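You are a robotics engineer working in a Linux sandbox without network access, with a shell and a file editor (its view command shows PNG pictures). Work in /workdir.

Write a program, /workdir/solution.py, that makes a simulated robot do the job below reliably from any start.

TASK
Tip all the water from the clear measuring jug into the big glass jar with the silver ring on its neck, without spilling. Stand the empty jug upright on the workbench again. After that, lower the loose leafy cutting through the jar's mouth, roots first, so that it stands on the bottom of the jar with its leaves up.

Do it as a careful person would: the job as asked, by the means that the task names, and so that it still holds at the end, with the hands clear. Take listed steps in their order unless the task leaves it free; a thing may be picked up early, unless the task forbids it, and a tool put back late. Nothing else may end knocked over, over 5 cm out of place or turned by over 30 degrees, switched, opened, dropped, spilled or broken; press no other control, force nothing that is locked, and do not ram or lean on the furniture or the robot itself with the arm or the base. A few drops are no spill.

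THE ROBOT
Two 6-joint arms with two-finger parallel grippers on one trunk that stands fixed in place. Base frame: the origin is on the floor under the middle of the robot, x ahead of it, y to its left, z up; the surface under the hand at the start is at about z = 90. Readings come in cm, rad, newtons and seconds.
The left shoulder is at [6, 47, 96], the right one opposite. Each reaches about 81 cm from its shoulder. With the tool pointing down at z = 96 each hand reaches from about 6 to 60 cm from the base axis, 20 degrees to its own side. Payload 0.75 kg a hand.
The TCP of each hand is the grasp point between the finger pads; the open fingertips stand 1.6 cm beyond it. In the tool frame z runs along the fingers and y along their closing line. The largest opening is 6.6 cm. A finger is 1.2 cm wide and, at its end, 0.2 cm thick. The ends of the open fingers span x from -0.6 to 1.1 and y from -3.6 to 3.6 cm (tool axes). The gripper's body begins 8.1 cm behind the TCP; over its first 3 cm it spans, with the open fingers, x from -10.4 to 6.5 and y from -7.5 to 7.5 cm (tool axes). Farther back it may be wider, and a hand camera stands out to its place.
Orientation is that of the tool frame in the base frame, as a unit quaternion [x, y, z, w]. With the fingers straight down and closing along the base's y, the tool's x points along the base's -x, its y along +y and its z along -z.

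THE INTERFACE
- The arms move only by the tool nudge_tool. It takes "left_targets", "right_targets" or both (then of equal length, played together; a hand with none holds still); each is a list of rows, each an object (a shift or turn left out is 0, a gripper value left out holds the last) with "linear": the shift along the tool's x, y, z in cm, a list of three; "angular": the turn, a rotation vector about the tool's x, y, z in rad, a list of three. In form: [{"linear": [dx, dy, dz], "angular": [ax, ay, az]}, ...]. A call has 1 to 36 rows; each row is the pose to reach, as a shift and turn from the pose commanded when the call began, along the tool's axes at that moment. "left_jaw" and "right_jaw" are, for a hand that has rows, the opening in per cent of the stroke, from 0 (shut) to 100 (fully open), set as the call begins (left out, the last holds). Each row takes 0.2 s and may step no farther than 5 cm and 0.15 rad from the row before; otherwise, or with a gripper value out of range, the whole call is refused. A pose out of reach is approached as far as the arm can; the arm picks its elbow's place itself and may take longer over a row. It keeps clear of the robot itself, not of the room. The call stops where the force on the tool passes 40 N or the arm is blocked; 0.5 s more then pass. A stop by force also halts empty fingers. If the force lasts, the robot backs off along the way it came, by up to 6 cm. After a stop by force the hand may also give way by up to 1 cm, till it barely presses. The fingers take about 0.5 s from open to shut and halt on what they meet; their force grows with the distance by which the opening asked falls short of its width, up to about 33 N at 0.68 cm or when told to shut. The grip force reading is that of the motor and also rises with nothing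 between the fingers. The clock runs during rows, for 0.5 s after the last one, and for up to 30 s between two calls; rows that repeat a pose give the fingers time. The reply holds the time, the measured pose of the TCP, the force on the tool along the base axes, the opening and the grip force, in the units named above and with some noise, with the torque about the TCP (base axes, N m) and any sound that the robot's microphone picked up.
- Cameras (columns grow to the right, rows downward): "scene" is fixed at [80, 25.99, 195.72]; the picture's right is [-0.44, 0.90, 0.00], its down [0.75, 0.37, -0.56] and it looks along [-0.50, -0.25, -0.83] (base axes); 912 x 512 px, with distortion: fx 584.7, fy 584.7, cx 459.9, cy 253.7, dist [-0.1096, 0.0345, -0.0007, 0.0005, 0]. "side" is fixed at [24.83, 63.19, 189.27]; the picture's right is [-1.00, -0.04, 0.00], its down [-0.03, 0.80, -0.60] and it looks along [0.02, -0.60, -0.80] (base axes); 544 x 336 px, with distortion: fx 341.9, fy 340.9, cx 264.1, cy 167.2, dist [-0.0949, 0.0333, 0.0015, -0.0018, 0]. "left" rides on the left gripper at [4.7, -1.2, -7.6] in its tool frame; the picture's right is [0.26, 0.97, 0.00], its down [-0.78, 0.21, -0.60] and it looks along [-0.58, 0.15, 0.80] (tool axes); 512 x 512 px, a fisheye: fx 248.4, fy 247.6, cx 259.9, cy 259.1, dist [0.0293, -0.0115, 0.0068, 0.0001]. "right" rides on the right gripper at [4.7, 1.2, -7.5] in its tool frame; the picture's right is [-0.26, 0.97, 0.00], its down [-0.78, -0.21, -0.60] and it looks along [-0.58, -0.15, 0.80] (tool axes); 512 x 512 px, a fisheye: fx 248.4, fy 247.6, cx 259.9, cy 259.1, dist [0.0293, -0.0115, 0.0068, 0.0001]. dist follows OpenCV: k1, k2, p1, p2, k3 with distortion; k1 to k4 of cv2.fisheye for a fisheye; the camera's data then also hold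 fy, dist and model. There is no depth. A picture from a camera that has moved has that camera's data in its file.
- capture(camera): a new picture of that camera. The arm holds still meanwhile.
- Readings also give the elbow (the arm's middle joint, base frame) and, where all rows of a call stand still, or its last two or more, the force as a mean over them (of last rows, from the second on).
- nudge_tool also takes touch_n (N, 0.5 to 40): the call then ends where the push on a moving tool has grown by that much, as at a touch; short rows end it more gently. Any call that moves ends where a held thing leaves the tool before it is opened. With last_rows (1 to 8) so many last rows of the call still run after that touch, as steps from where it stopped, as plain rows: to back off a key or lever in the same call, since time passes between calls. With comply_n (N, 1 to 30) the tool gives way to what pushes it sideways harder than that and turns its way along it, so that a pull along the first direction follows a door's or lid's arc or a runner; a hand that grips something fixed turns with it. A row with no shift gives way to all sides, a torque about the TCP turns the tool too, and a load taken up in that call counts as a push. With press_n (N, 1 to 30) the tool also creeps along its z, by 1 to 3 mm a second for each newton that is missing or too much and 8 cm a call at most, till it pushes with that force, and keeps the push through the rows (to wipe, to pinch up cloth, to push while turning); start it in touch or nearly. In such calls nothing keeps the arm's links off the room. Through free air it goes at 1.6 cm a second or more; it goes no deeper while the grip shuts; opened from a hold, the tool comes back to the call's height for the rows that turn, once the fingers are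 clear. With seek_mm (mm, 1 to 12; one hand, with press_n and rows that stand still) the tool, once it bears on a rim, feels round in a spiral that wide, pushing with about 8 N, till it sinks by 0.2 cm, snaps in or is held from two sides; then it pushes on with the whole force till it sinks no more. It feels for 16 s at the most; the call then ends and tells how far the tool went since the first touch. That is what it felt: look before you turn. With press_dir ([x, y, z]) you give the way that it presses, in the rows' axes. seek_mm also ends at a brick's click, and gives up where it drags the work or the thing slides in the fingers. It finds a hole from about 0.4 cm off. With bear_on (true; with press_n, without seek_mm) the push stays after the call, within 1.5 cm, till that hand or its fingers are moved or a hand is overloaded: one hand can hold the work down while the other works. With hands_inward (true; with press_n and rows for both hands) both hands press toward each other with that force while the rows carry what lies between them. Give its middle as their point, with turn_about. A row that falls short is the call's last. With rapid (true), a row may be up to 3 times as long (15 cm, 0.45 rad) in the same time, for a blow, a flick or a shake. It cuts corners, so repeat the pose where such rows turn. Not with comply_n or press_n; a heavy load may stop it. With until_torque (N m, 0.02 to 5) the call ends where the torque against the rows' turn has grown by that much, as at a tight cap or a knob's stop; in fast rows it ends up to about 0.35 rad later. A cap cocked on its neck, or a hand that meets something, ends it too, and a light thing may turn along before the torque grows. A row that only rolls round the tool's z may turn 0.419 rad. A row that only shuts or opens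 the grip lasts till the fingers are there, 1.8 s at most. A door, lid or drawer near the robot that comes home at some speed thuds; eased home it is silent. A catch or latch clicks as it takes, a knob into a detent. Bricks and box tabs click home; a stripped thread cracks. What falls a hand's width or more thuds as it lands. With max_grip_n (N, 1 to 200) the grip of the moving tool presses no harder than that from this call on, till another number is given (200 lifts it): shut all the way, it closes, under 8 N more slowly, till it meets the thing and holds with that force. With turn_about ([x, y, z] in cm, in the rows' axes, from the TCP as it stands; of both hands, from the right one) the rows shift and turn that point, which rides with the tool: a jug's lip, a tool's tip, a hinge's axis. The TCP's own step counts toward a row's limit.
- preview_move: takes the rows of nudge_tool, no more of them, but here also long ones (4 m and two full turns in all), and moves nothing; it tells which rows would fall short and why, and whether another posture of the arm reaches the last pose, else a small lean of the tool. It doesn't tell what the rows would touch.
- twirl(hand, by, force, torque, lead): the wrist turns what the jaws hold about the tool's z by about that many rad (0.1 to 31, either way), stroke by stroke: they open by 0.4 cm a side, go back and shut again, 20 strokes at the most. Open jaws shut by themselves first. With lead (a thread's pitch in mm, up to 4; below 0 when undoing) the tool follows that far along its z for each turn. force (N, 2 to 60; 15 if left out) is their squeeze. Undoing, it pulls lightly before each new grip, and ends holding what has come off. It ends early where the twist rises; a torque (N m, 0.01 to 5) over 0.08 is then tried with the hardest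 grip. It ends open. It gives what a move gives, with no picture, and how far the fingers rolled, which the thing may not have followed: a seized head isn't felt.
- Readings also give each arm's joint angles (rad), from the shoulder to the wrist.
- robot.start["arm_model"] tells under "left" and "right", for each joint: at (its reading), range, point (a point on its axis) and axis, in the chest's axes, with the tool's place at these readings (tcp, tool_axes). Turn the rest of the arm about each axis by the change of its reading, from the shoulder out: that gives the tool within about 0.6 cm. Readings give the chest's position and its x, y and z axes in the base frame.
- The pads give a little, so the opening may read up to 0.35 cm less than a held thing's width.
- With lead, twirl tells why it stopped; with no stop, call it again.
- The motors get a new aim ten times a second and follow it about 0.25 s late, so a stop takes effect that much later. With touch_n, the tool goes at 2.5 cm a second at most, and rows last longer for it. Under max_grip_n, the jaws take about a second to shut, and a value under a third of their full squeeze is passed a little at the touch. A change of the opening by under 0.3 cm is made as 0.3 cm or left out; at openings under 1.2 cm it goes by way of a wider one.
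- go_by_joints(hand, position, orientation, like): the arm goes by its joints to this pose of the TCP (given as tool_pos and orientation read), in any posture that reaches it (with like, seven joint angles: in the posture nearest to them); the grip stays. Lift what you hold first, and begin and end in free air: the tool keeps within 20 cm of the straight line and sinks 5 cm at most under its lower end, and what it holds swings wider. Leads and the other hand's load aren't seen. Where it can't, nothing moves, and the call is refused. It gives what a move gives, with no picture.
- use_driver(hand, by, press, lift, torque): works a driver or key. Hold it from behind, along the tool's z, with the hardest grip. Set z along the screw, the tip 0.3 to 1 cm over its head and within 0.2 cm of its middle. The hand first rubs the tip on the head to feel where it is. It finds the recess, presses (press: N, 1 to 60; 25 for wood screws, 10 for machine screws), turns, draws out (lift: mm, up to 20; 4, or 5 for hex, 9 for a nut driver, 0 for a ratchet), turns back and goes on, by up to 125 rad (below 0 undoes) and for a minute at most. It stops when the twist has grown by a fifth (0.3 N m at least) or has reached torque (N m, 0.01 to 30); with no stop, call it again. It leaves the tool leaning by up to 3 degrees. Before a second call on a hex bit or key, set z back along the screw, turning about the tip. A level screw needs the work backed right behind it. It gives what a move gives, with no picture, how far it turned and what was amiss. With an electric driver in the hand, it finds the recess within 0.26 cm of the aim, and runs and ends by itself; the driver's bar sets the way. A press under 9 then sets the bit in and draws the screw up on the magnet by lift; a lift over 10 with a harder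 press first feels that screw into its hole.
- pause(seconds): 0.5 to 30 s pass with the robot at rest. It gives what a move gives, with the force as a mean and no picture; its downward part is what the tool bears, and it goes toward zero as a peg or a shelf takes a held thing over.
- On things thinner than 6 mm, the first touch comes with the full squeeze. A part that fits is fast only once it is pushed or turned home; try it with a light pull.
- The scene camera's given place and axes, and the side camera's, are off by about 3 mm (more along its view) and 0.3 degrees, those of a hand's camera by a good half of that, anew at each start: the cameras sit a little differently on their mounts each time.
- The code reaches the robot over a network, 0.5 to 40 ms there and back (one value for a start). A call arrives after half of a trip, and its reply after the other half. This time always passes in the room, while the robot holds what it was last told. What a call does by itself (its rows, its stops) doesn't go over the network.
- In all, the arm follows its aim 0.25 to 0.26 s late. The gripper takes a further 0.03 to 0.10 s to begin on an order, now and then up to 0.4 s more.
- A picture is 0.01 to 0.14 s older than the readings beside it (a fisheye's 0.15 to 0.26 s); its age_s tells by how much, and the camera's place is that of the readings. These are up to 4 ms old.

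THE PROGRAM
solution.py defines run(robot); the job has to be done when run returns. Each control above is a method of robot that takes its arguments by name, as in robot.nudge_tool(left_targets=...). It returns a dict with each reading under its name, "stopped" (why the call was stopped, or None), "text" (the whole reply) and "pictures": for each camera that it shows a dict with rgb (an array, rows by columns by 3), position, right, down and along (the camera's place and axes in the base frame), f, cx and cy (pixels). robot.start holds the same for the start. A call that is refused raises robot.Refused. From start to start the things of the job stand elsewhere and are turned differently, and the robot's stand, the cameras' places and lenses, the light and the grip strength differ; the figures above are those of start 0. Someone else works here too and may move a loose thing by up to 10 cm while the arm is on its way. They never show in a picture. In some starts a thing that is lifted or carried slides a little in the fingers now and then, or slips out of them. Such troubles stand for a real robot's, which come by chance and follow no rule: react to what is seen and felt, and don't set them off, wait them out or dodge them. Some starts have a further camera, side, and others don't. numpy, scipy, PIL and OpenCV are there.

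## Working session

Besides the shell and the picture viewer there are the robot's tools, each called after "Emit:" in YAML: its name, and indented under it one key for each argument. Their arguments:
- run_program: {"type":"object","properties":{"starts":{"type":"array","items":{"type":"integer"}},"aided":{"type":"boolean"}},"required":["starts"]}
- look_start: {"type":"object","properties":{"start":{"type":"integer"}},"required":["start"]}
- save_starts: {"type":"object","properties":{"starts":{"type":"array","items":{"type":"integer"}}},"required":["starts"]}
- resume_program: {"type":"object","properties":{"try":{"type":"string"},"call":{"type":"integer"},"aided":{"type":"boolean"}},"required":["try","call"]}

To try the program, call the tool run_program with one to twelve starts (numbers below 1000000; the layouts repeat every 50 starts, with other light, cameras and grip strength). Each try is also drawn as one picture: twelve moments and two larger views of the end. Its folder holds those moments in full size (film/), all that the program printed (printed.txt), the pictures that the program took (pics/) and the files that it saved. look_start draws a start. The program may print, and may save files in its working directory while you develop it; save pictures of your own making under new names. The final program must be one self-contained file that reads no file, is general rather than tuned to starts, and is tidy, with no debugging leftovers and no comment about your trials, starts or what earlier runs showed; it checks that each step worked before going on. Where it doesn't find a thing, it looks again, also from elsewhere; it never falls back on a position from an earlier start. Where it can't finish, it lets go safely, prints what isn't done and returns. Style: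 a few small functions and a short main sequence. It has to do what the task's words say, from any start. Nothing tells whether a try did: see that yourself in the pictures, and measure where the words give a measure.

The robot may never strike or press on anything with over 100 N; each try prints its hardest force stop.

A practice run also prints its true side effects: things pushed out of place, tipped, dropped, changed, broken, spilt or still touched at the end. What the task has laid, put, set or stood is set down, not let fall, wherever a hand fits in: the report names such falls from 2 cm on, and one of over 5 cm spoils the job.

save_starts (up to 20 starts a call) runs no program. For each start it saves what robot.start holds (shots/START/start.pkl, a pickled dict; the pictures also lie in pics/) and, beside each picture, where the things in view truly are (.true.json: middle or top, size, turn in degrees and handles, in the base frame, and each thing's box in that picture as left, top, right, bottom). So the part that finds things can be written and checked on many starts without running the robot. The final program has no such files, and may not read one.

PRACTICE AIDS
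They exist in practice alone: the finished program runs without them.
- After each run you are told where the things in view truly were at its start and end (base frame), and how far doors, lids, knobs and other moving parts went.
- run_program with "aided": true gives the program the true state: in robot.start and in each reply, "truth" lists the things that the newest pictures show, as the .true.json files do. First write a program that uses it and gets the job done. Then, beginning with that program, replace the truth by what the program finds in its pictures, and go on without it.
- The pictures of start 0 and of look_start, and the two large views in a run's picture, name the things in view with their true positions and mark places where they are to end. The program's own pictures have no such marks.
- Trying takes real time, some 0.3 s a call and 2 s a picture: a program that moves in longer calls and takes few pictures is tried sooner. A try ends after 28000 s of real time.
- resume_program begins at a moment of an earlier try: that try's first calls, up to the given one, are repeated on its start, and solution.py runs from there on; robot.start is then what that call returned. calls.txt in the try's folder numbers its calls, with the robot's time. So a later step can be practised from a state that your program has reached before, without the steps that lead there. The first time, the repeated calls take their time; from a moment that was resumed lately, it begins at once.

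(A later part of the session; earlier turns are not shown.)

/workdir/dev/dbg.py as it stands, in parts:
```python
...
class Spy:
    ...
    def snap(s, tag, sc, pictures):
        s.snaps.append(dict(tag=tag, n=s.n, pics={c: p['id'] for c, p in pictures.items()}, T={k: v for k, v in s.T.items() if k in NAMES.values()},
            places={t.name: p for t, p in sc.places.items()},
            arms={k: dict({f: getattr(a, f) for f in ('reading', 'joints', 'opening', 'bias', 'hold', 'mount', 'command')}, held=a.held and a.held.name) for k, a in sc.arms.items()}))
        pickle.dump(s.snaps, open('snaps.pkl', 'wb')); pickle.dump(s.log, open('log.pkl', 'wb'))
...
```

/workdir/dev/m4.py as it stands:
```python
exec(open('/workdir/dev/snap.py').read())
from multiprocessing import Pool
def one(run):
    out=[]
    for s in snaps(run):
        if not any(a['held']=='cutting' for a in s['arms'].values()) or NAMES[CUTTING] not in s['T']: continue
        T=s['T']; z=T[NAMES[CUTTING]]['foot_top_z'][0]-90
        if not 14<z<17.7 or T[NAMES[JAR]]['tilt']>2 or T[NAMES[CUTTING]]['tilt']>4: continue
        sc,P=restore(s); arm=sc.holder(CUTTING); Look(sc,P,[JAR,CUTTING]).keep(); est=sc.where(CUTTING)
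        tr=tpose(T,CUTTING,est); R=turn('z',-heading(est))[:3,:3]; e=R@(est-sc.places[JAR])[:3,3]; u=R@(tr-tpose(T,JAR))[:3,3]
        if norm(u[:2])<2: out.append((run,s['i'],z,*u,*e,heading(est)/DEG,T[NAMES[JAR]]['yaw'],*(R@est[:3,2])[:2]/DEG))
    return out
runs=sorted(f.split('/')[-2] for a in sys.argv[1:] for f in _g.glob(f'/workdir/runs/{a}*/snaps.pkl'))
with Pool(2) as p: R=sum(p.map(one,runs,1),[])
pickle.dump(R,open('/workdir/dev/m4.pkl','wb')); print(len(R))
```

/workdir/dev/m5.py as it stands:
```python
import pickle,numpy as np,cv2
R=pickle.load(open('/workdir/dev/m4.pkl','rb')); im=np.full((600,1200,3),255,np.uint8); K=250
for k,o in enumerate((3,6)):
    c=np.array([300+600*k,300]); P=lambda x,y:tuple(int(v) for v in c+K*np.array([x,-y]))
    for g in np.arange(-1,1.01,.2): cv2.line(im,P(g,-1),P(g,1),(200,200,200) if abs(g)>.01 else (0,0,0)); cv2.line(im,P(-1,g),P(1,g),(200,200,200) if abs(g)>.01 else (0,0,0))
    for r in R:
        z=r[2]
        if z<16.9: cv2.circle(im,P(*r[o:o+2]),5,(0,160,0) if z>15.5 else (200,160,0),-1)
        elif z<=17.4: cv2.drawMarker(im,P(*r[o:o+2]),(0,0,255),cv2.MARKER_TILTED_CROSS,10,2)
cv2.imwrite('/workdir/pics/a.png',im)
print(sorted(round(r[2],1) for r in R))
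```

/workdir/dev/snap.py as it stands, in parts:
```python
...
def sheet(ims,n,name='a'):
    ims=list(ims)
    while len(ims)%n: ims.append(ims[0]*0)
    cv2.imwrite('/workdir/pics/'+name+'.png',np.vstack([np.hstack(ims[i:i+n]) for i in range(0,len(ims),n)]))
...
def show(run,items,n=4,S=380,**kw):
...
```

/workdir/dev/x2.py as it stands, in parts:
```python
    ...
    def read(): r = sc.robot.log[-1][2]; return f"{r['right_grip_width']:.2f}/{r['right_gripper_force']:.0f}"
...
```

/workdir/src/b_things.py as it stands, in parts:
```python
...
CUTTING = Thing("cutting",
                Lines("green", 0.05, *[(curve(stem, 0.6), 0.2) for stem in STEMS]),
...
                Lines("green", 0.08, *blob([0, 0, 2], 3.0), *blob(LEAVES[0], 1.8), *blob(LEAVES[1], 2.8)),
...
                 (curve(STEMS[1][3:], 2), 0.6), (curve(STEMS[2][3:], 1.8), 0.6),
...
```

View /workdir/pics/a.png

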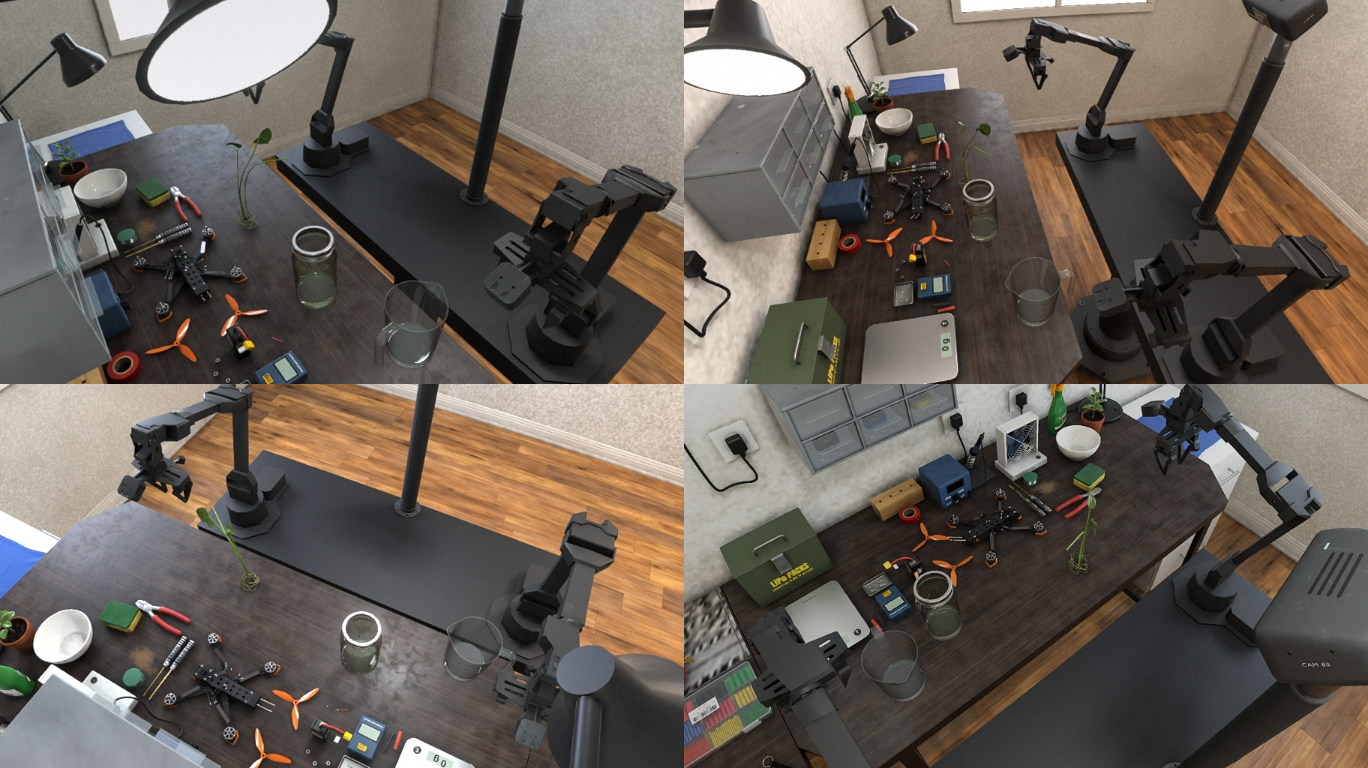

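```bash
cd /workdir; python dev/m4.py 013 014 015 016 019 && python dev/m5.py
```

```text
90
[14.1, 14.2, 14.2, 14.2, 14.2, 14.3, 14.3, 14.3, 14.3, 14.4, 14.4, 14.4, 14.5, 14.5, 14.5, 14.5, 14.5, 14.6, 14.7, 15.1, 15.1, 15.2, 15.2, 15.3, 15.4, 15.4, 15.4, 15.5, 15.9, 16.0, 16.1, 16.1, 16.1, 16.2, 16.2, 16.3, 16.3, 16.4, 16.4, 16.4, 16.5, 16.5, 16.6, 16.7, 16.7, 16.7, 16.8, 16.9, 17.0, 17.0, 17.0, 17.0, 17.1, 17.1, 17.1, 17.1, 17.1, 17.2, 17.2, 17.2, 17.2, 17.2, 17.2, 17.3, 17.3, 17.3, 17.3, 17.3, 17.3, 17.3, 17.3, 17.3, 17.3, 17.3, 17.3, 17.3, 17.3, 17.3, 17.4, 17.4, 17.4, 17.4, 17.4, 17.4, 17.4, 17.4, 17.5, 17.5, 17.6, 17.6]
```

View /workdir/pics/a.png

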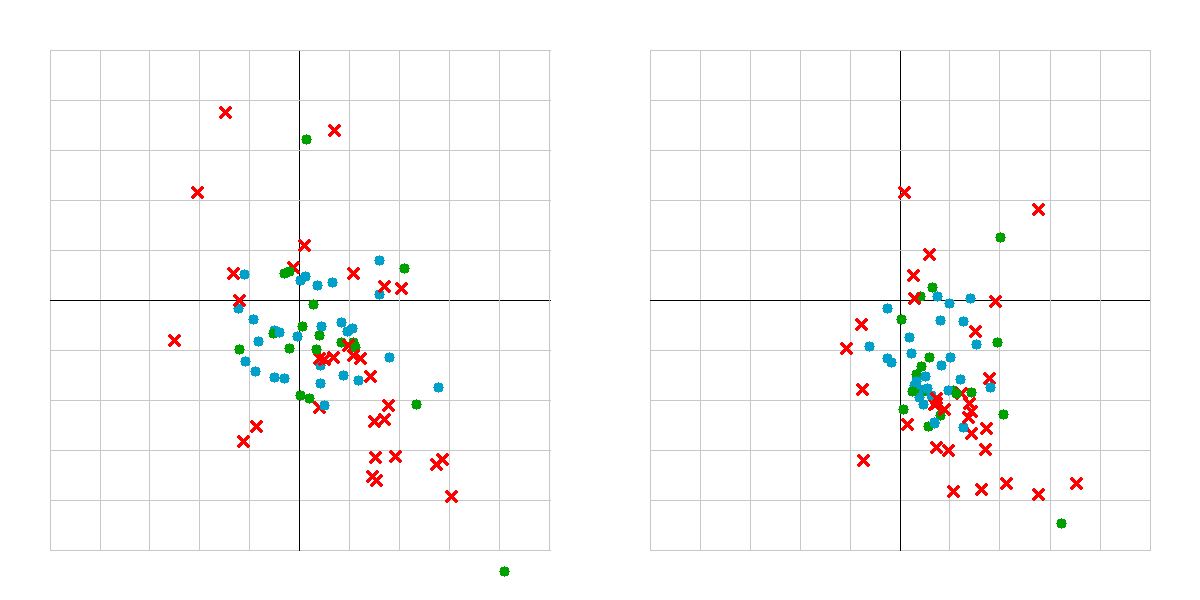

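```bash
cd /workdir; cat > dev/v14.py <<'E'
exec(open('/workdir/dev/snap.py').read())
a=show('019_start19',[(18,CUTTING,'slr')],S=450); b=show('019_start19',[(30,CUTTING,'slr')],S=450); sheet(a+b,3)
E
python dev/v14.py; grep -E "^(18|30) n" runs/019_start19/log.txt | cut -c1-260
```

```text
18 n113 t169 plant jar/s:1.00*1.0 jar/r:0.97*1.0 cut/s:0.96*0.7 cut/l:1.00*0.3 cut/r:1.00*0.8 ev 2.6 | tilt 1 true [-0.23 -0.77 18.32] err [ 0.26  0.48 -0.12] was [ 0.15  0.72 -0.16] rot [ 0. -0. -1.] w 0.0 b [ 1.1 -0.3 -0.1  1.1  3.3  1.8]
30 n188 t234 plant jar/s:0.98*1.0 jar/r:0.95*1.0 cut/s:0.81*0.7 cut/l:1.00*0.3 cut/r:0.99*0.8 ev 2.4 | tilt 1 true [-0.56 -0.47 18.02] err [0.21 0.62 0.01] was [0.19 0.64 0.04] rot [-0. -1. -2.] w 0.0 b [ 1.4 -0.6 -0.6 -0.3  3.7  0.9]
```

View /workdir/pics/a.png

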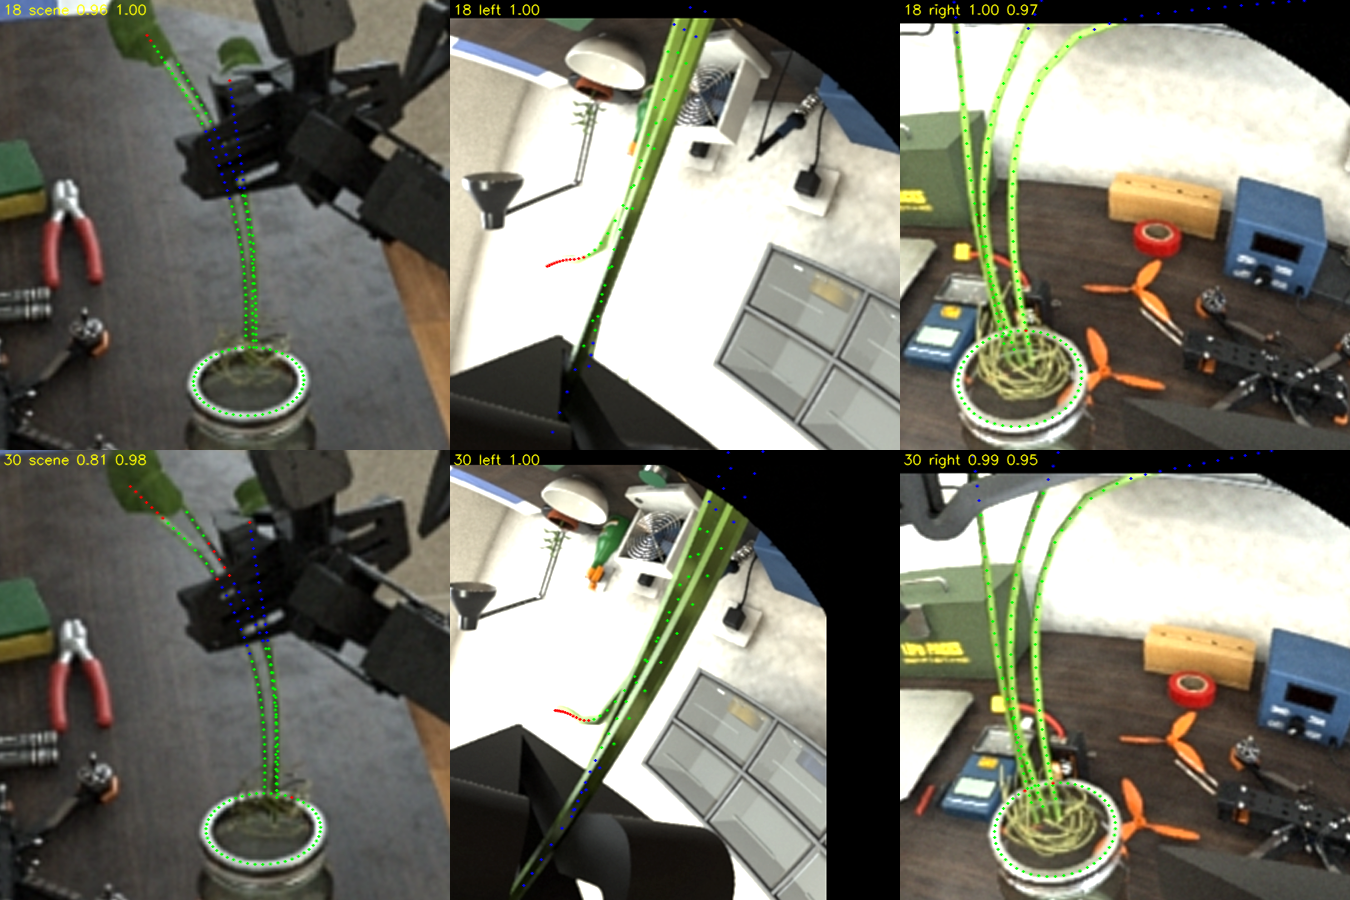

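```bash
cd /workdir && cat mk.sh && wc -l src/* && cat src/a_geometry.py src/b_things.py
```

```text
#!/bin/bash
# mk.sh [0|1|final]
cd /workdir
if [ "$1" = final ]; then cat src/*.py > solution.py; else (cat src/*.py; echo "CHEAT=$1; MODE='$2'"; cat dev/h.py) > solution.py; fi
python -m py_compile solution.py && wc -l solution.py
   88 src/a_geometry.py
  115 src/b_things.py
  211 src/c_vision.py
   82 src/d_kinematics.py
   92 src/e_arm.py
  114 src/f_scene.py
  195 src/g_plan.py
  274 src/h_steps.py
 1171 total
"""Pour the jug into the jar, stand the jug down again, then stand the cutting in the jar.

Things are found by fitting line models to the pictures. Grasps and paths are chosen with a
model of the arm. Units are cm and rad; a pose is a 4 x 4 matrix in the base frame.
"""
from collections import namedtuple
from itertools import product

import cv2
import numpy as np
from numpy.linalg import inv, norm
from scipy import ndimage
from scipy.interpolate import CubicSpline
from scipy.optimize import least_squares
from scipy.spatial.transform import Rotation

DEG = np.pi / 180
BENCH = 90.0


class Trouble(Exception):
    """A step could not be done."""


# ---------------------------------------------------------------- poses

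def shift(x=0.0, y=0.0, z=0.0):
    offset = np.stack(np.broadcast_arrays(x, y, z), -1)
    pose = np.tile(np.eye(4), offset.shape[:-1] + (1, 1))
    pose[..., :3, 3] = offset
    return pose


def turn(axis, angle):
    i, j = {"x": (1, 2), "y": (2, 0), "z": (0, 1)}[axis]
    pose = np.tile(np.eye(4), np.shape(angle) + (1, 1))
    pose[..., i, i] = pose[..., j, j] = np.cos(angle)
    pose[..., j, i] = np.sin(angle)
    pose[..., i, j] = -np.sin(angle)
    return pose


def from_vector(vector):
    """The pose for a shift and a rotation vector."""
    vector = np.asarray(vector, float)
    pose = shift(*vector[..., :3].T)
    pose[..., :3, :3] = Rotation.from_rotvec(vector[..., 3:]).as_matrix()
    return pose


def to_vector(pose):
    return np.concatenate([pose[..., :3, 3], Rotation.from_matrix(pose[..., :3, :3]).as_rotvec()], -1)


def place(pose, points):
    """Points (n x 3) moved by one pose or by each of several."""
    return points @ np.swapaxes(pose[..., :3, :3], -1, -2) + pose[..., None, :3, 3]


def wrap(angle):
    return (angle + np.pi) % (2 * np.pi) - np.pi


def heading(pose):
    return np.arctan2(pose[1, 0], pose[0, 0])


def lean(pose):
    return np.arccos(np.clip(pose[2, 2], -1, 1))


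def standing(x, y, yaw=0.0):
    return shift(x, y, BENCH) @ turn("z", yaw)


def upright(pose):
    return standing(*pose[:2, 3], heading(pose))


def line(start, end, count):
    """Poses evenly spaced from start to end."""
    return start @ from_vector(np.linspace(0, 1, count)[:, None] * to_vector(inv(start) @ end))


def grid(*axes):
    return [a.ravel() for a in np.meshgrid(*axes, indexing="ij")]


# ---------------------------------------------------------------- the things

def curve(knots, spacing):
    knots = np.array(knots, float)
    run = np.r_[0, np.cumsum(norm(np.diff(knots, axis=0), axis=1))]
    return CubicSpline(run, knots, bc_type="natural")(np.linspace(0, run[-1], int(run[-1] / spacing) + 1))


def circle(radius, z, count, span=np.pi):
    angle = np.linspace(-span, span, count, endpoint=False) + span / count
    radius = radius(abs(angle)) if callable(radius) else radius
    return np.c_[radius * np.cos(angle), radius * np.sin(angle), np.full(count, z)]


def blob(centre, radius):
    """A round patch, as three short wide lines that cross."""
    return [(centre + np.outer([-0.15, 0.15], radius * axis), radius) for axis in np.eye(3)]


class Lines:
    """Lines, given as (points, half width), that stand out in one channel by about `contrast`. Edges have no width."""

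    def __init__(self, channel, contrast, *lines):
        self.channel, self.contrast = channel, contrast
        self.points = np.vstack([points for points, _ in lines])
        steps = np.vstack([np.gradient(points, axis=0) for points, _ in lines])
        self.ahead = self.points + 0.2 * steps / norm(steps, axis=1)[:, None]
        self.radius = np.concatenate([np.full(len(points), radius) for points, radius in lines])


class Thing:
    """`lines` give its pose, `core` its place at any yaw, `patches` confirm it, `balls` are its bulk.

    `outline` gives finer lines for an eye at a known place in the thing's frame.
    `play` is how far it may shift and turn in the fingers, by its own axes.
    A `heavy` thing is gripped hard, keeps shut fingers apart and is felt when it is set down.
    """

    def __init__(self, name, lines, core, patches, balls, yaws, outline=None, play=None, heavy=False):
        self.name, self.lines, self.core, self.patches, self.yaws = name, lines, core, patches, yaws
        self.outline, self.play, self.heavy = outline or (lambda eye: lines), np.array(play), heavy
        self.balls = np.vstack([np.c_[np.atleast_2d(p), np.full(len(np.atleast_2d(p)), r)] for p, r in balls])


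def wall_radius(z):
    return 4.85 + 0.075 * z


def rod_edges(points, radii, eye):
    across = np.cross(np.gradient(points, axis=0), points - eye)
    across *= norm(across * radii, axis=1, keepdims=True) / np.sum(across ** 2, 1, keepdims=True)
    return (points + across, 0), (points - across, 0)


def jug_outline(eye):
    """The rim, the two sides, the near half of the foot and the handle."""
    facing = np.arctan2(eye[1], eye[0])
    spread = np.arccos(np.clip(wall_radius(eye[2]) / np.hypot(*eye[:2]), -0.9, 0.9))
    heights = np.linspace(1, 11.5, 22)
    side = np.c_[wall_radius(heights), 0 * heights, heights]
    sides = [(place(pose, side), 0) for pose in turn("z", facing + np.array([-spread, spread]))]
    foot = place(turn("z", facing + np.pi * (eye[2] < 0)), circle(4.7, 0.1, 30, spread if eye[2] > 0 else np.pi - spread))
    return Lines("grey", 0.06, *rod_edges(circle(rim_radius, JUG_HEIGHT, 48), 0.22, eye), *sides, (foot, 0),
                 *rod_edges(HANDLE, [0.52, 1.05, 0.52], eye))


def jar_outline(eye):
    """The flat top of the ring, which looks narrower where it is seen at a slant."""
    ring = circle(3.97, JAR_HEIGHT, 48)
    across = np.cross(np.gradient(ring, axis=0), ring - eye)
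    return Lines("grey", 0.2, (ring, 0.36 * norm(across[:, :2], axis=1) / norm(across, axis=1)))


def rim_radius(angle):
    """The jug's rim, by the angle from its handle; the spout lies opposite."""
    return np.interp(angle / DEG, [120, 135, 147, 155, 162, 168, 174, 180],
                     [5.86, 5.9, 6.01, 6.25, 6.57, 6.9, 7.05, 7.08])


JUG_HEIGHT, JAR_HEIGHT, JAR_FLOOR = 14.45, 17.4, 0.4
LIP = np.array([-7.05, 0.0, JUG_HEIGHT])
HANDLE = curve([[6.3, 0, 13.7], [7.3, 0, 13.7], [8.4, 0, 13.4], [9.25, 0, 12.6], [9.62, 0, 11.3], [9.55, 0, 9],
                [9.42, 0, 6], [9.3, 0, 3.5]], 0.45)
HANDLE_TOP = curve([[6.6, 0, 13.6], [7.6, 0, 13.55], [8.7, 0, 13.2]], 0.3)
STEMS = [
    [[0.09, 0.67, 2.5], [0.54, 0.54, 7], [0.7, 0.17, 12], [0.27, -0.1, 17], [-0.18, -0.41, 21], [-0.41, -0.58, 23.5]],
    [[0.77, 0.27, 2.5], [0.77, 0.29, 7.3], [0.21, 0.53, 11.9], [-0.78, -0.39, 16.35], [-2.17, -1.27, 19.15],
     [-4.23, -2.95, 23.1]],
    [[-0.69, 0.15, 2.5], [-0.62, 0.18, 7], [-0.9, -0.24, 12], [-1.86, -0.98, 16], [-3.18, -1.49, 18.2],
     [-4.6, -1.85, 19.26], [-8.1, -2.35, 20.2], [-12.3, -2.99, 21.2]]]
LEAVES = np.array([[0.0, -0.55, 25.3], [-5.9, -5.15, 25.3]])
ALL_YAWS = np.arange(0, 360, 6) * DEG

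JUG = Thing("jug",
            Lines("grey", 0.06, (circle(rim_radius, JUG_HEIGHT, 90), 0.1), (HANDLE_TOP, 1.0)),
            Lines("grey", 0.06, (circle(5.9, JUG_HEIGHT, 36), 0.1)),
            Lines("grey", 0.1, (HANDLE_TOP, 1.0), *blob([0, 0, 1.5], 5.0)),
            [(circle(3.8, 12.6, 10), 2.3), (circle(3.2, 7.5, 8), 2.4), (circle(2.8, 2.0, 8), 2.2),
             ([-6, 0, 13.6], 1.2), (curve([[8, 0, 13], [9.5, 0, 11], [9.4, 0, 4]], 2.2), 1.3)],
            ALL_YAWS, jug_outline, play=[0.2, 0.3, 0.3] + [3 * DEG] * 3, heavy=True)
JAR = Thing("jar",
            Lines("grey", 0.3, (circle(3.97, JAR_HEIGHT, 48), 0.36)),
            Lines("grey", 0.3, (circle(3.97, JAR_HEIGHT, 24), 0.36)),
            Lines("green", 0.03, *blob([0, 0, 1.5], 5.0)),
            [(circle(3.3, 16.3, 12), 1.2), (circle(2.5, 12.5, 8), 2.5), ([[0, 0, 8], [0, 0, 4]], 5.0)], [0.0], jar_outline)
CUTTING = Thing("cutting",
                Lines("green", 0.05, *[(curve(stem, 0.6), 0.2) for stem in STEMS]),
                Lines("green", 0.05, (curve([[0.1, 0.35, 4], [0, 0.15, 13]], 0.7), 0.8), *blob([0, 0, 2], 3.0)),
                Lines("green", 0.08, *blob([0, 0, 2], 3.0), *blob(LEAVES[0], 1.8), *blob(LEAVES[1], 2.8)),
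                [([0, 0, 2], 3.0), (curve([[-0.1, 0.2, 6], [0.1, 0.15, 13], [-0.2, -0.35, 22]], 2.5), 1.2),
                 (curve(STEMS[1][3:], 2), 0.6), (curve(STEMS[2][3:], 1.8), 0.6),
                 (LEAVES[0], 2.0), (LEAVES[1], 2.9)],
                ALL_YAWS, play=[0.25, 0.25, 0.9, 3 * DEG, 3 * DEG, 6 * DEG])
```

```bash
cd /workdir && cat src/c_vision.py src/d_kinematics.py
```

```text
# ---------------------------------------------------------------- seeing

class Frame:
    """A pose that a fit may correct: parent, pivot, a correction within `doubt`, then offset."""

    def __init__(self, pivot, doubt, parent=None, offset=np.eye(4)):
        self.pivot, self.doubt, self.parent, self.offset = pivot, np.array(doubt), parent, offset
        self.error = np.zeros(6)

    def chain(self):
        return [self] + (self.parent.chain() if self.parent else [])

    def pose(self, errors=None):
        error = errors[self] if errors else self.error
        own = self.pivot @ from_vector(error * self.doubt) @ self.offset
        return self.parent.pose(errors) @ own if self.parent else own


def camera_pose(picture):
    axes = Rotation.from_matrix(np.array([picture[k] for k in ("right", "down", "along")], float).T)
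    return from_vector(np.r_[picture["position"], axes.as_rotvec()])


def unhidden(eye, points, balls):
    """Which points no ball hides from the eye."""
    balls = balls[norm(balls[:, :3] - eye, axis=1) > balls[:, 3] + 0.5]
    distance = norm(points - eye, axis=1)[:, None]
    along = (points - eye) / distance @ (balls[:, :3] - eye).T
    hit = np.sum((balls[:, :3] - eye) ** 2, 1) - along ** 2 < (0.9 * balls[:, 3]) ** 2
    return ~np.any(hit & (along > 0) & (along < distance), 1)


class View:
    """A picture and its camera's frame; `balls` are the robot's parts, which hide what lies behind them."""

    def __init__(self, picture, frame, balls):
        self.frame, self.size = frame, np.array(picture["rgb"].shape[1::-1])
        self.focal = np.array([picture["f"], picture.get("fy", picture["f"])])
        self.centre = np.array([picture["cx"], picture["cy"]])
        self.dist = np.r_[picture.get("dist", []), np.zeros(5)]
        self.fisheye = picture.get("model") == "fisheye"
        self.balls = place_balls(inv(frame.pose()), balls)
        rgb = cv2.GaussianBlur(picture["rgb"].astype(np.float32), (0, 0), 0.8 if self.fisheye else 0.65)
        grey = rgb.mean(2)
        green = (rgb[..., 1] - (rgb[..., 0] + rgb[..., 2]) / 2) / (cv2.blur(grey, (7, 7)) + 25)
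        grey = np.log(grey + 15)
        self.maps = {"grey": grey, "green": green, "slope": 2 * np.dstack(np.gradient(grey)[::-1])}

    def pixels(self, points):
        """The pixels of points given in the camera's frame."""
        k, x, y, z = self.dist, points[..., 0], points[..., 1], points[..., 2]
        if self.fisheye:
            off = np.hypot(x, y) + 1e-9
            angle = np.arctan2(off, z)
            scale = angle * np.polyval([k[3], k[2], k[1], k[0], 1], angle ** 2) / off
            u, v = x * scale, y * scale
        else:
            x, y = x / z, y / z
            r2 = x * x + y * y
            scale = np.polyval([k[4], k[1], k[0], 1], r2)
            u = x * scale + 2 * k[2] * x * y + k[3] * (r2 + 2 * x * x)
            v = y * scale + 2 * k[3] * x * y + k[2] * (r2 + 2 * y * y)
        return np.stack([u, v], -1) * self.focal + self.centre

    def sees(self, points):
        """Which points, given in the camera's frame, lie in the picture and are not hidden."""
        pixel, distance = self.pixels(points), norm(points, axis=-1)
        inside = np.all((pixel > 4) & (pixel < self.size - 5), -1) & (points[:, 2] > 0.52 * distance)
        return inside & unhidden(np.zeros(3), points, self.balls)

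    def trace(self, lines, local):
        """Pixels, normals and half widths of lines at poses given in the camera's frame."""
        points = place(local, lines.points)
        pixel = self.pixels(points)
        step = self.pixels(place(local, lines.ahead)) - pixel
        normal = step[..., ::-1] * [1, -1] / (norm(step, axis=-1, keepdims=True) + 1e-9)
        return pixel, normal, lines.radius * self.focal[0] / norm(points, axis=-1)

    def ridge(self, lines, pixel, normal, width, flanks=(1, -1)):
        """How a band of that half width stands out from both its sides, or an edge of none; 1 is a plain line."""
        def at(offset, channel=lines.channel):
            where = (pixel + normal * offset[..., None]).astype(np.float32)
            return cv2.remap(self.maps[channel], where, None, cv2.INTER_LINEAR, borderMode=cv2.BORDER_REPLICATE)
        if not width.any():
            slope = at(width, "slope").view(np.complex64)[..., 0] * (normal @ [1, -1j])
            return (abs(slope.real) - abs(slope.imag)) / lines.contrast
        middle, flank = (at(0.6 * width) + at(-0.6 * width) + at(0 * width)) / 3, 1.15 * width + 1.7
        return (middle - np.maximum(at(flanks[0] * flank), at(flanks[1] * flank))) / lines.contrast

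    def support(self, lines, poses):
        """For each pose, the share of the lines that the picture bears out."""
        parts = np.array_split(inv(self.frame.pose()) @ poses, len(poses) // 3000 + 1)
        return np.concatenate([np.clip(self.ridge(lines, *self.trace(lines, p)), -0.4, 1).mean(1) for p in parts])


def free_flanks(pixel, normal, width):
    """How many flank widths off, to either side of each band, no other band lies."""
    steps = np.outer([1, -1], [1, 1.6, 2.2, 2.8, 3.4])
    apart = (pixel + (steps[..., None] * (1.15 * width + 1.7))[..., None] * normal)[..., None, :] - pixel
    across = np.sum(apart * normal, -1)
    covered = np.any((abs(across) < width + 1.2) & (np.sum(apart ** 2, -1) - across ** 2 < (1.7 * width) ** 2), -1)
    return np.take_along_axis(steps, covered.argmin(1), 1)


def likeness(thing, view, poses):
    return 0.7 * view.support(thing.lines, poses) + 0.3 * view.support(thing.patches, poses)


def candidates(thing, view):
    """The likeliest poses in one picture of a thing that stands on the bench."""
    xs, ys = np.arange(16, 70, 0.3), np.arange(-60, 60, 0.3)
    spots = standing(*grid(xs, ys))
    shown = view.sees(place(inv(view.frame.pose()), spots[:, :3, 3] + thing.core.points.mean(0)))
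    if not shown.any():
        return []
    score = np.full(len(spots), -1.0)
    score[shown] = view.support(thing.core, spots[shown])
    score = score.reshape(len(xs), len(ys))
    peaks = np.argwhere(score == ndimage.maximum_filter(score, 9))
    near, best = np.arange(-0.9, 1, 0.225), []
    for i, j in peaks[np.argsort(-score[tuple(peaks.T)])[:6]]:
        poses = standing(*grid(xs[i] + near, ys[j] + near, thing.yaws))
        like = likeness(thing, view, poses)
        best.append((like.max(), poses[like.argmax()]))
    return [pose for _, pose in sorted(best, key=lambda pair: -pair[0])[:2]]


class Sight:
    """One thing in one view, with the marks where the picture has its lines."""

    def __init__(self, view, thing, frame):
        self.view, self.frame = view, frame
        self.lines = thing.outline(inv(self.local())[:3, 3])
        self.marks, self.support, self.shown = None, 0.0, 0.0

    def local(self, errors=None):
        return inv(self.view.frame.pose(errors)) @ self.frame.pose(errors)

    def slopes(self, frames):
        """The lines' pixels, and how they move with each error of the frames."""
        steps = 1e-3 * np.eye(6 * len(frames) + 1)[:, 1:]
        errors = {frame: frame.error + steps[:, 6 * i:6 * i + 6] for i, frame in enumerate(frames)}
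        pixel = self.view.pixels(place(self.local(errors), self.lines.points))
        return pixel[0], np.moveaxis(pixel[1:] - pixel[0], 0, -1) / 1e-3

    def match(self, frames, spread):
        """Look round the lines for the best match that errors of covariance `spread` allow."""
        points, ahead = place(self.local(), self.lines.points), place(self.local(), self.lines.ahead)
        shown = self.view.sees(points) & (norm(np.cross(ahead, points), axis=1) > 0.07 * norm(points, axis=1))
        self.marks, self.support, self.shown = None, 0.0, shown.mean()
        if shown.sum() < 12:
            return
        pixel, normal, width = (part[shown] for part in self.view.trace(self.lines, self.local()))
        sways = self.slopes(frames)[1][shown] @ np.linalg.cholesky(spread)
        sways = sways @ np.linalg.svd(np.vstack(sways), False)[2][:6].T
        reach = int(np.clip(3 * norm(sways, axis=2).max(), 10, 56))
        offsets = np.transpose(grid(*[np.arange(-reach, reach + 1)] * 2))
        flanks = free_flanks(pixel, normal, width)
        ridges = np.clip(self.view.ridge(self.lines, pixel + offsets[:, None], normal, width, flanks), 0, 1)
        best, chance = best_sway(ridges.reshape(2 * reach + 1, 2 * reach + 1, -1).astype(np.float32), sways)
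        near = pixel + sways @ best + np.linspace(-1, 1, 7)[:, None, None] * normal * (1.2 + width[:, None] / 4)
        profile = self.view.ridge(self.lines, near, normal, width, flanks)
        weight = np.clip(profile.max(0), 0, 1)
        self.support = (weight.mean() - chance) / (1.001 - chance)
        if self.support > 0.42:
            self.marks = shown, near[profile.argmax(0), np.arange(len(pixel))], normal, weight / (1 + width / 4)

    def equations(self, frames):
        """Weighted rows and right-hand sides that pull the lines onto their marks."""
        shown, marks, normal, weight = self.marks
        pixel, slopes = self.slopes(frames)
        miss = np.sum((marks - pixel[shown]) * normal, -1)
        weight = weight / np.sqrt(1 + np.minimum(miss * weight, 4 * np.median(abs(miss)) + 3) ** 2)
        return np.einsum("nik,ni,n->nk", slopes[shown], normal, weight), miss * weight


def best_sway(ridges, sways):
    """The mix of sways that lays the lines on the highest ridges round them, and the score of mere chance."""
    rng, middle, each = np.random.default_rng(0), len(ridges) // 2, np.arange(len(sways))
    size = norm(sways, axis=(0, 1)) / np.sqrt(len(sways))
    tried = 1.3 * rng.standard_normal((int(min(60 * np.prod(1 + size / 1.5), 16000)), len(size)))
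    for slack in 3, 2, 1, 0:
        wide = cv2.dilate(ridges, np.ones((2 * slack + 1, 2 * slack + 1)))
        column, row = np.clip(np.rint(tried @ sways.transpose(1, 2, 0)).astype(int) + middle, 0, 2 * middle)
        top = tried[np.argsort(0.003 * np.sum(tried ** 2, 1) - wide[column, row, each].mean(1))[:60]]
        jitter = np.linspace(0, 1, 40)[:, None, None] * np.minimum(0.7 * slack / size, 0.7)
        tried = np.vstack(top + jitter * rng.standard_normal((40,) + top.shape))
    return top[0], cv2.dilate(ridges, np.ones((2, 2))).mean()


def fit(sights):
    """Correct the frames of cameras and things together, till the things' lines lie on the pictures."""
    frames = list(dict.fromkeys(f for s in sights for f in s.view.frame.chain() + s.frame.chain()))

    def system(chosen):
        parts = [sight.equations(frames) for sight in chosen if sight.marks]
        rows = np.vstack([np.eye(6 * len(frames))] + [rows for rows, _ in parts])
        sides = np.concatenate([-frame.error for frame in frames] + [sides for _, sides in parts])
        return rows.T @ rows, rows.T @ sides

    for sight in sights:
        sight.match(frames, np.eye(6 * len(frames)))
        sight.marks = None
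    sights = sorted((s for s in sights if s.support > 0.3), key=lambda s: (1 - s.support) / s.shown)
    for scale, sight in product((1, 0.3), sights):
        sight.match(frames, scale ** 2 * inv(system([s for s in sights if s is not sight])[0]))
        for _ in range(3):
            for frame, step in zip(frames, np.linalg.solve(*system(sights)).reshape(-1, 6)):
                frame.error = frame.error + step


# ---------------------------------------------------------------- the arm's model

SHOULDER = {"left": np.array([6.0, 47.0, 96.0]), "right": np.array([6.0, -47.0, 96.0])}
JOINT_SIGN = {"left": np.array([-1, 1, 1, -1, 1, -1]), "right": np.ones(6)}
LOWEST = np.array([-3.05, -1.81, 0.035, -2.95, 0.17, -2.95])
HIGHEST = np.array([3.05, 1.22, 3.1, 2.95, 2.2, 2.95])
UPPER_ARM, FOREARM, HAND = np.array([5.96, 0.0, 30.0]), 30.0, 19.97
LEVEL = turn("y", np.pi / 2)
STROKE = 6.6


def links(side, joints):
    """The poses of elbow, wrist and tool."""
    q = np.moveaxis(joints, -1, 0)
    elbow = shift(*SHOULDER[side]) @ turn("z", q[0]) @ turn("y", q[1]) @ shift(*UPPER_ARM) @ turn("y", q[2] - np.pi / 2)
    wrist = elbow @ shift(FOREARM) @ turn("x", q[3]) @ turn("y", q[4])
    return elbow, wrist, wrist @ turn("x", q[5]) @ shift(HAND) @ LEVEL


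def solve(side, path):
    """Joints along tool paths (..., n, 4, 4); the wrist always stays bent the same way."""
    wrist = path[..., :3, 3] - HAND * path[..., :3, 2] - SHOULDER[side]
    upper, offset = norm(UPPER_ARM), np.arctan2(UPPER_ARM[0], UPPER_ARM[2])
    out, distance = norm(wrist[..., :2], axis=-1), norm(wrist, axis=-1)
    fold = np.arccos(np.clip((distance ** 2 - upper ** 2 - FOREARM ** 2) / (2 * upper * FOREARM), -1, 1))
    swing = np.arctan2(wrist[..., 1], wrist[..., 0])
    tip = np.arctan2(out, wrist[..., 2]) - np.arctan2(FOREARM * np.sin(fold), upper + FOREARM * np.cos(fold)) - offset
    rest = turn("y", np.pi / 2 - tip - fold - offset) @ turn("z", -swing) @ path @ inv(LEVEL)
    twist = np.unwrap(np.arctan2(rest[..., 1, 0], -rest[..., 2, 0]))
    roll = np.unwrap(np.arctan2(rest[..., 0, 1], rest[..., 0, 2]))
    return np.stack([swing, tip, fold + offset, twist, np.arccos(np.clip(rest[..., 0, 0], -1, 1)), roll], -1)


def ease_of(joints):
    """How well the arm can work at these joints: 1 with ease, 0 just about, less not at all.

    An arm that is nearly straight is avoided, as its friction then reads as a great force.
    """
    tip, fold = np.exp(1j * joints[..., 1]), np.exp(1j * joints[..., 2])
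    wrist = tip * (complex(UPPER_ARM[2], UPPER_ARM[0]) + FOREARM * fold)
    stops = np.minimum(joints - LOWEST, HIGHEST - joints).min(-1)
    bent = (joints[..., 2] - 0.5) / 0.7
    return np.min([(stops - 0.08) / 0.25, bent * abs(bent), (wrist.imag - 6) / 6], 0)


def gripper_balls(opening):
    y = opening / 2
    fingers = [(x, s * (y + out), z, r) for s in (-1, 1) for x, out, z, r in
               [(0.4, 0.2, 1.0, 0.7), (0.4, 0.7, -0.3, 1.1), (0.3, 1.2, -2, 1.7), (1.4, 1.4, -4.3, 1.7), (-1.3, 1.4, -4.3, 1.6),
                (1.5, 2.6, -5.8, 1.6), (-1.5, 2.6, -5.8, 1.6)]]
    rail = [(0, y, -8.3, 2.5) for y in (-6, -3, 0, 3, 6)]
    cameras = [(5, 0, -7.8, 2.0), (-5, 0, -12, 2.0), (-8.5, 0, -11.5, 3.2)]
    return np.array(fingers + rail + cameras + [(-1, 0, -12, 3.0), (0, 0, -16, 3.5), (0, 0, -20, 3.6)])


def place_balls(pose, balls):
    centres = place(pose, balls[:, :3])
    return np.concatenate([centres, np.broadcast_to(balls[:, 3:], centres.shape[:-1] + (1,))], -1)


def arm_balls(side, joints, tool_balls):
    """The balls of forearm and tool."""
    elbow, _, tool = links(side, joints)
    forearm = np.array([(x, 0, 0, 3.6) for x in range(0, 30, 5)])
    return np.concatenate([place_balls(elbow, forearm), place_balls(tool, tool_balls)], -2)


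def shoulder_balls(side, joints):
    """The balls of the arm's foot and upper arm."""
    turret = shift(*SHOULDER[side]) @ turn("z", joints[..., 0])
    foot = place_balls(turret, np.array([(0, 0, -2, 7.5), (0, 0, -9, 10.0)]))
    upper = place_balls(turret @ turn("y", joints[..., 1]), np.array([(0, 0, z, 3.8) for z in range(8, 31, 5)]))
    return np.concatenate([foot, upper], -2)


def gap(balls, others):
    """The least distance between balls (..., n, 4) and others (..., m, 4)."""
    squares = (np.sum(balls[..., :, None, :3] ** 2, -1) + np.sum(others[..., None, :, :3] ** 2, -1)
               - 2 * balls[..., :3] @ np.swapaxes(others[..., :3], -1, -2))
    return np.min(np.sqrt(np.maximum(squares, 0)) - balls[..., :, None, 3] - others[..., None, :, 3], axis=(-1, -2))
```

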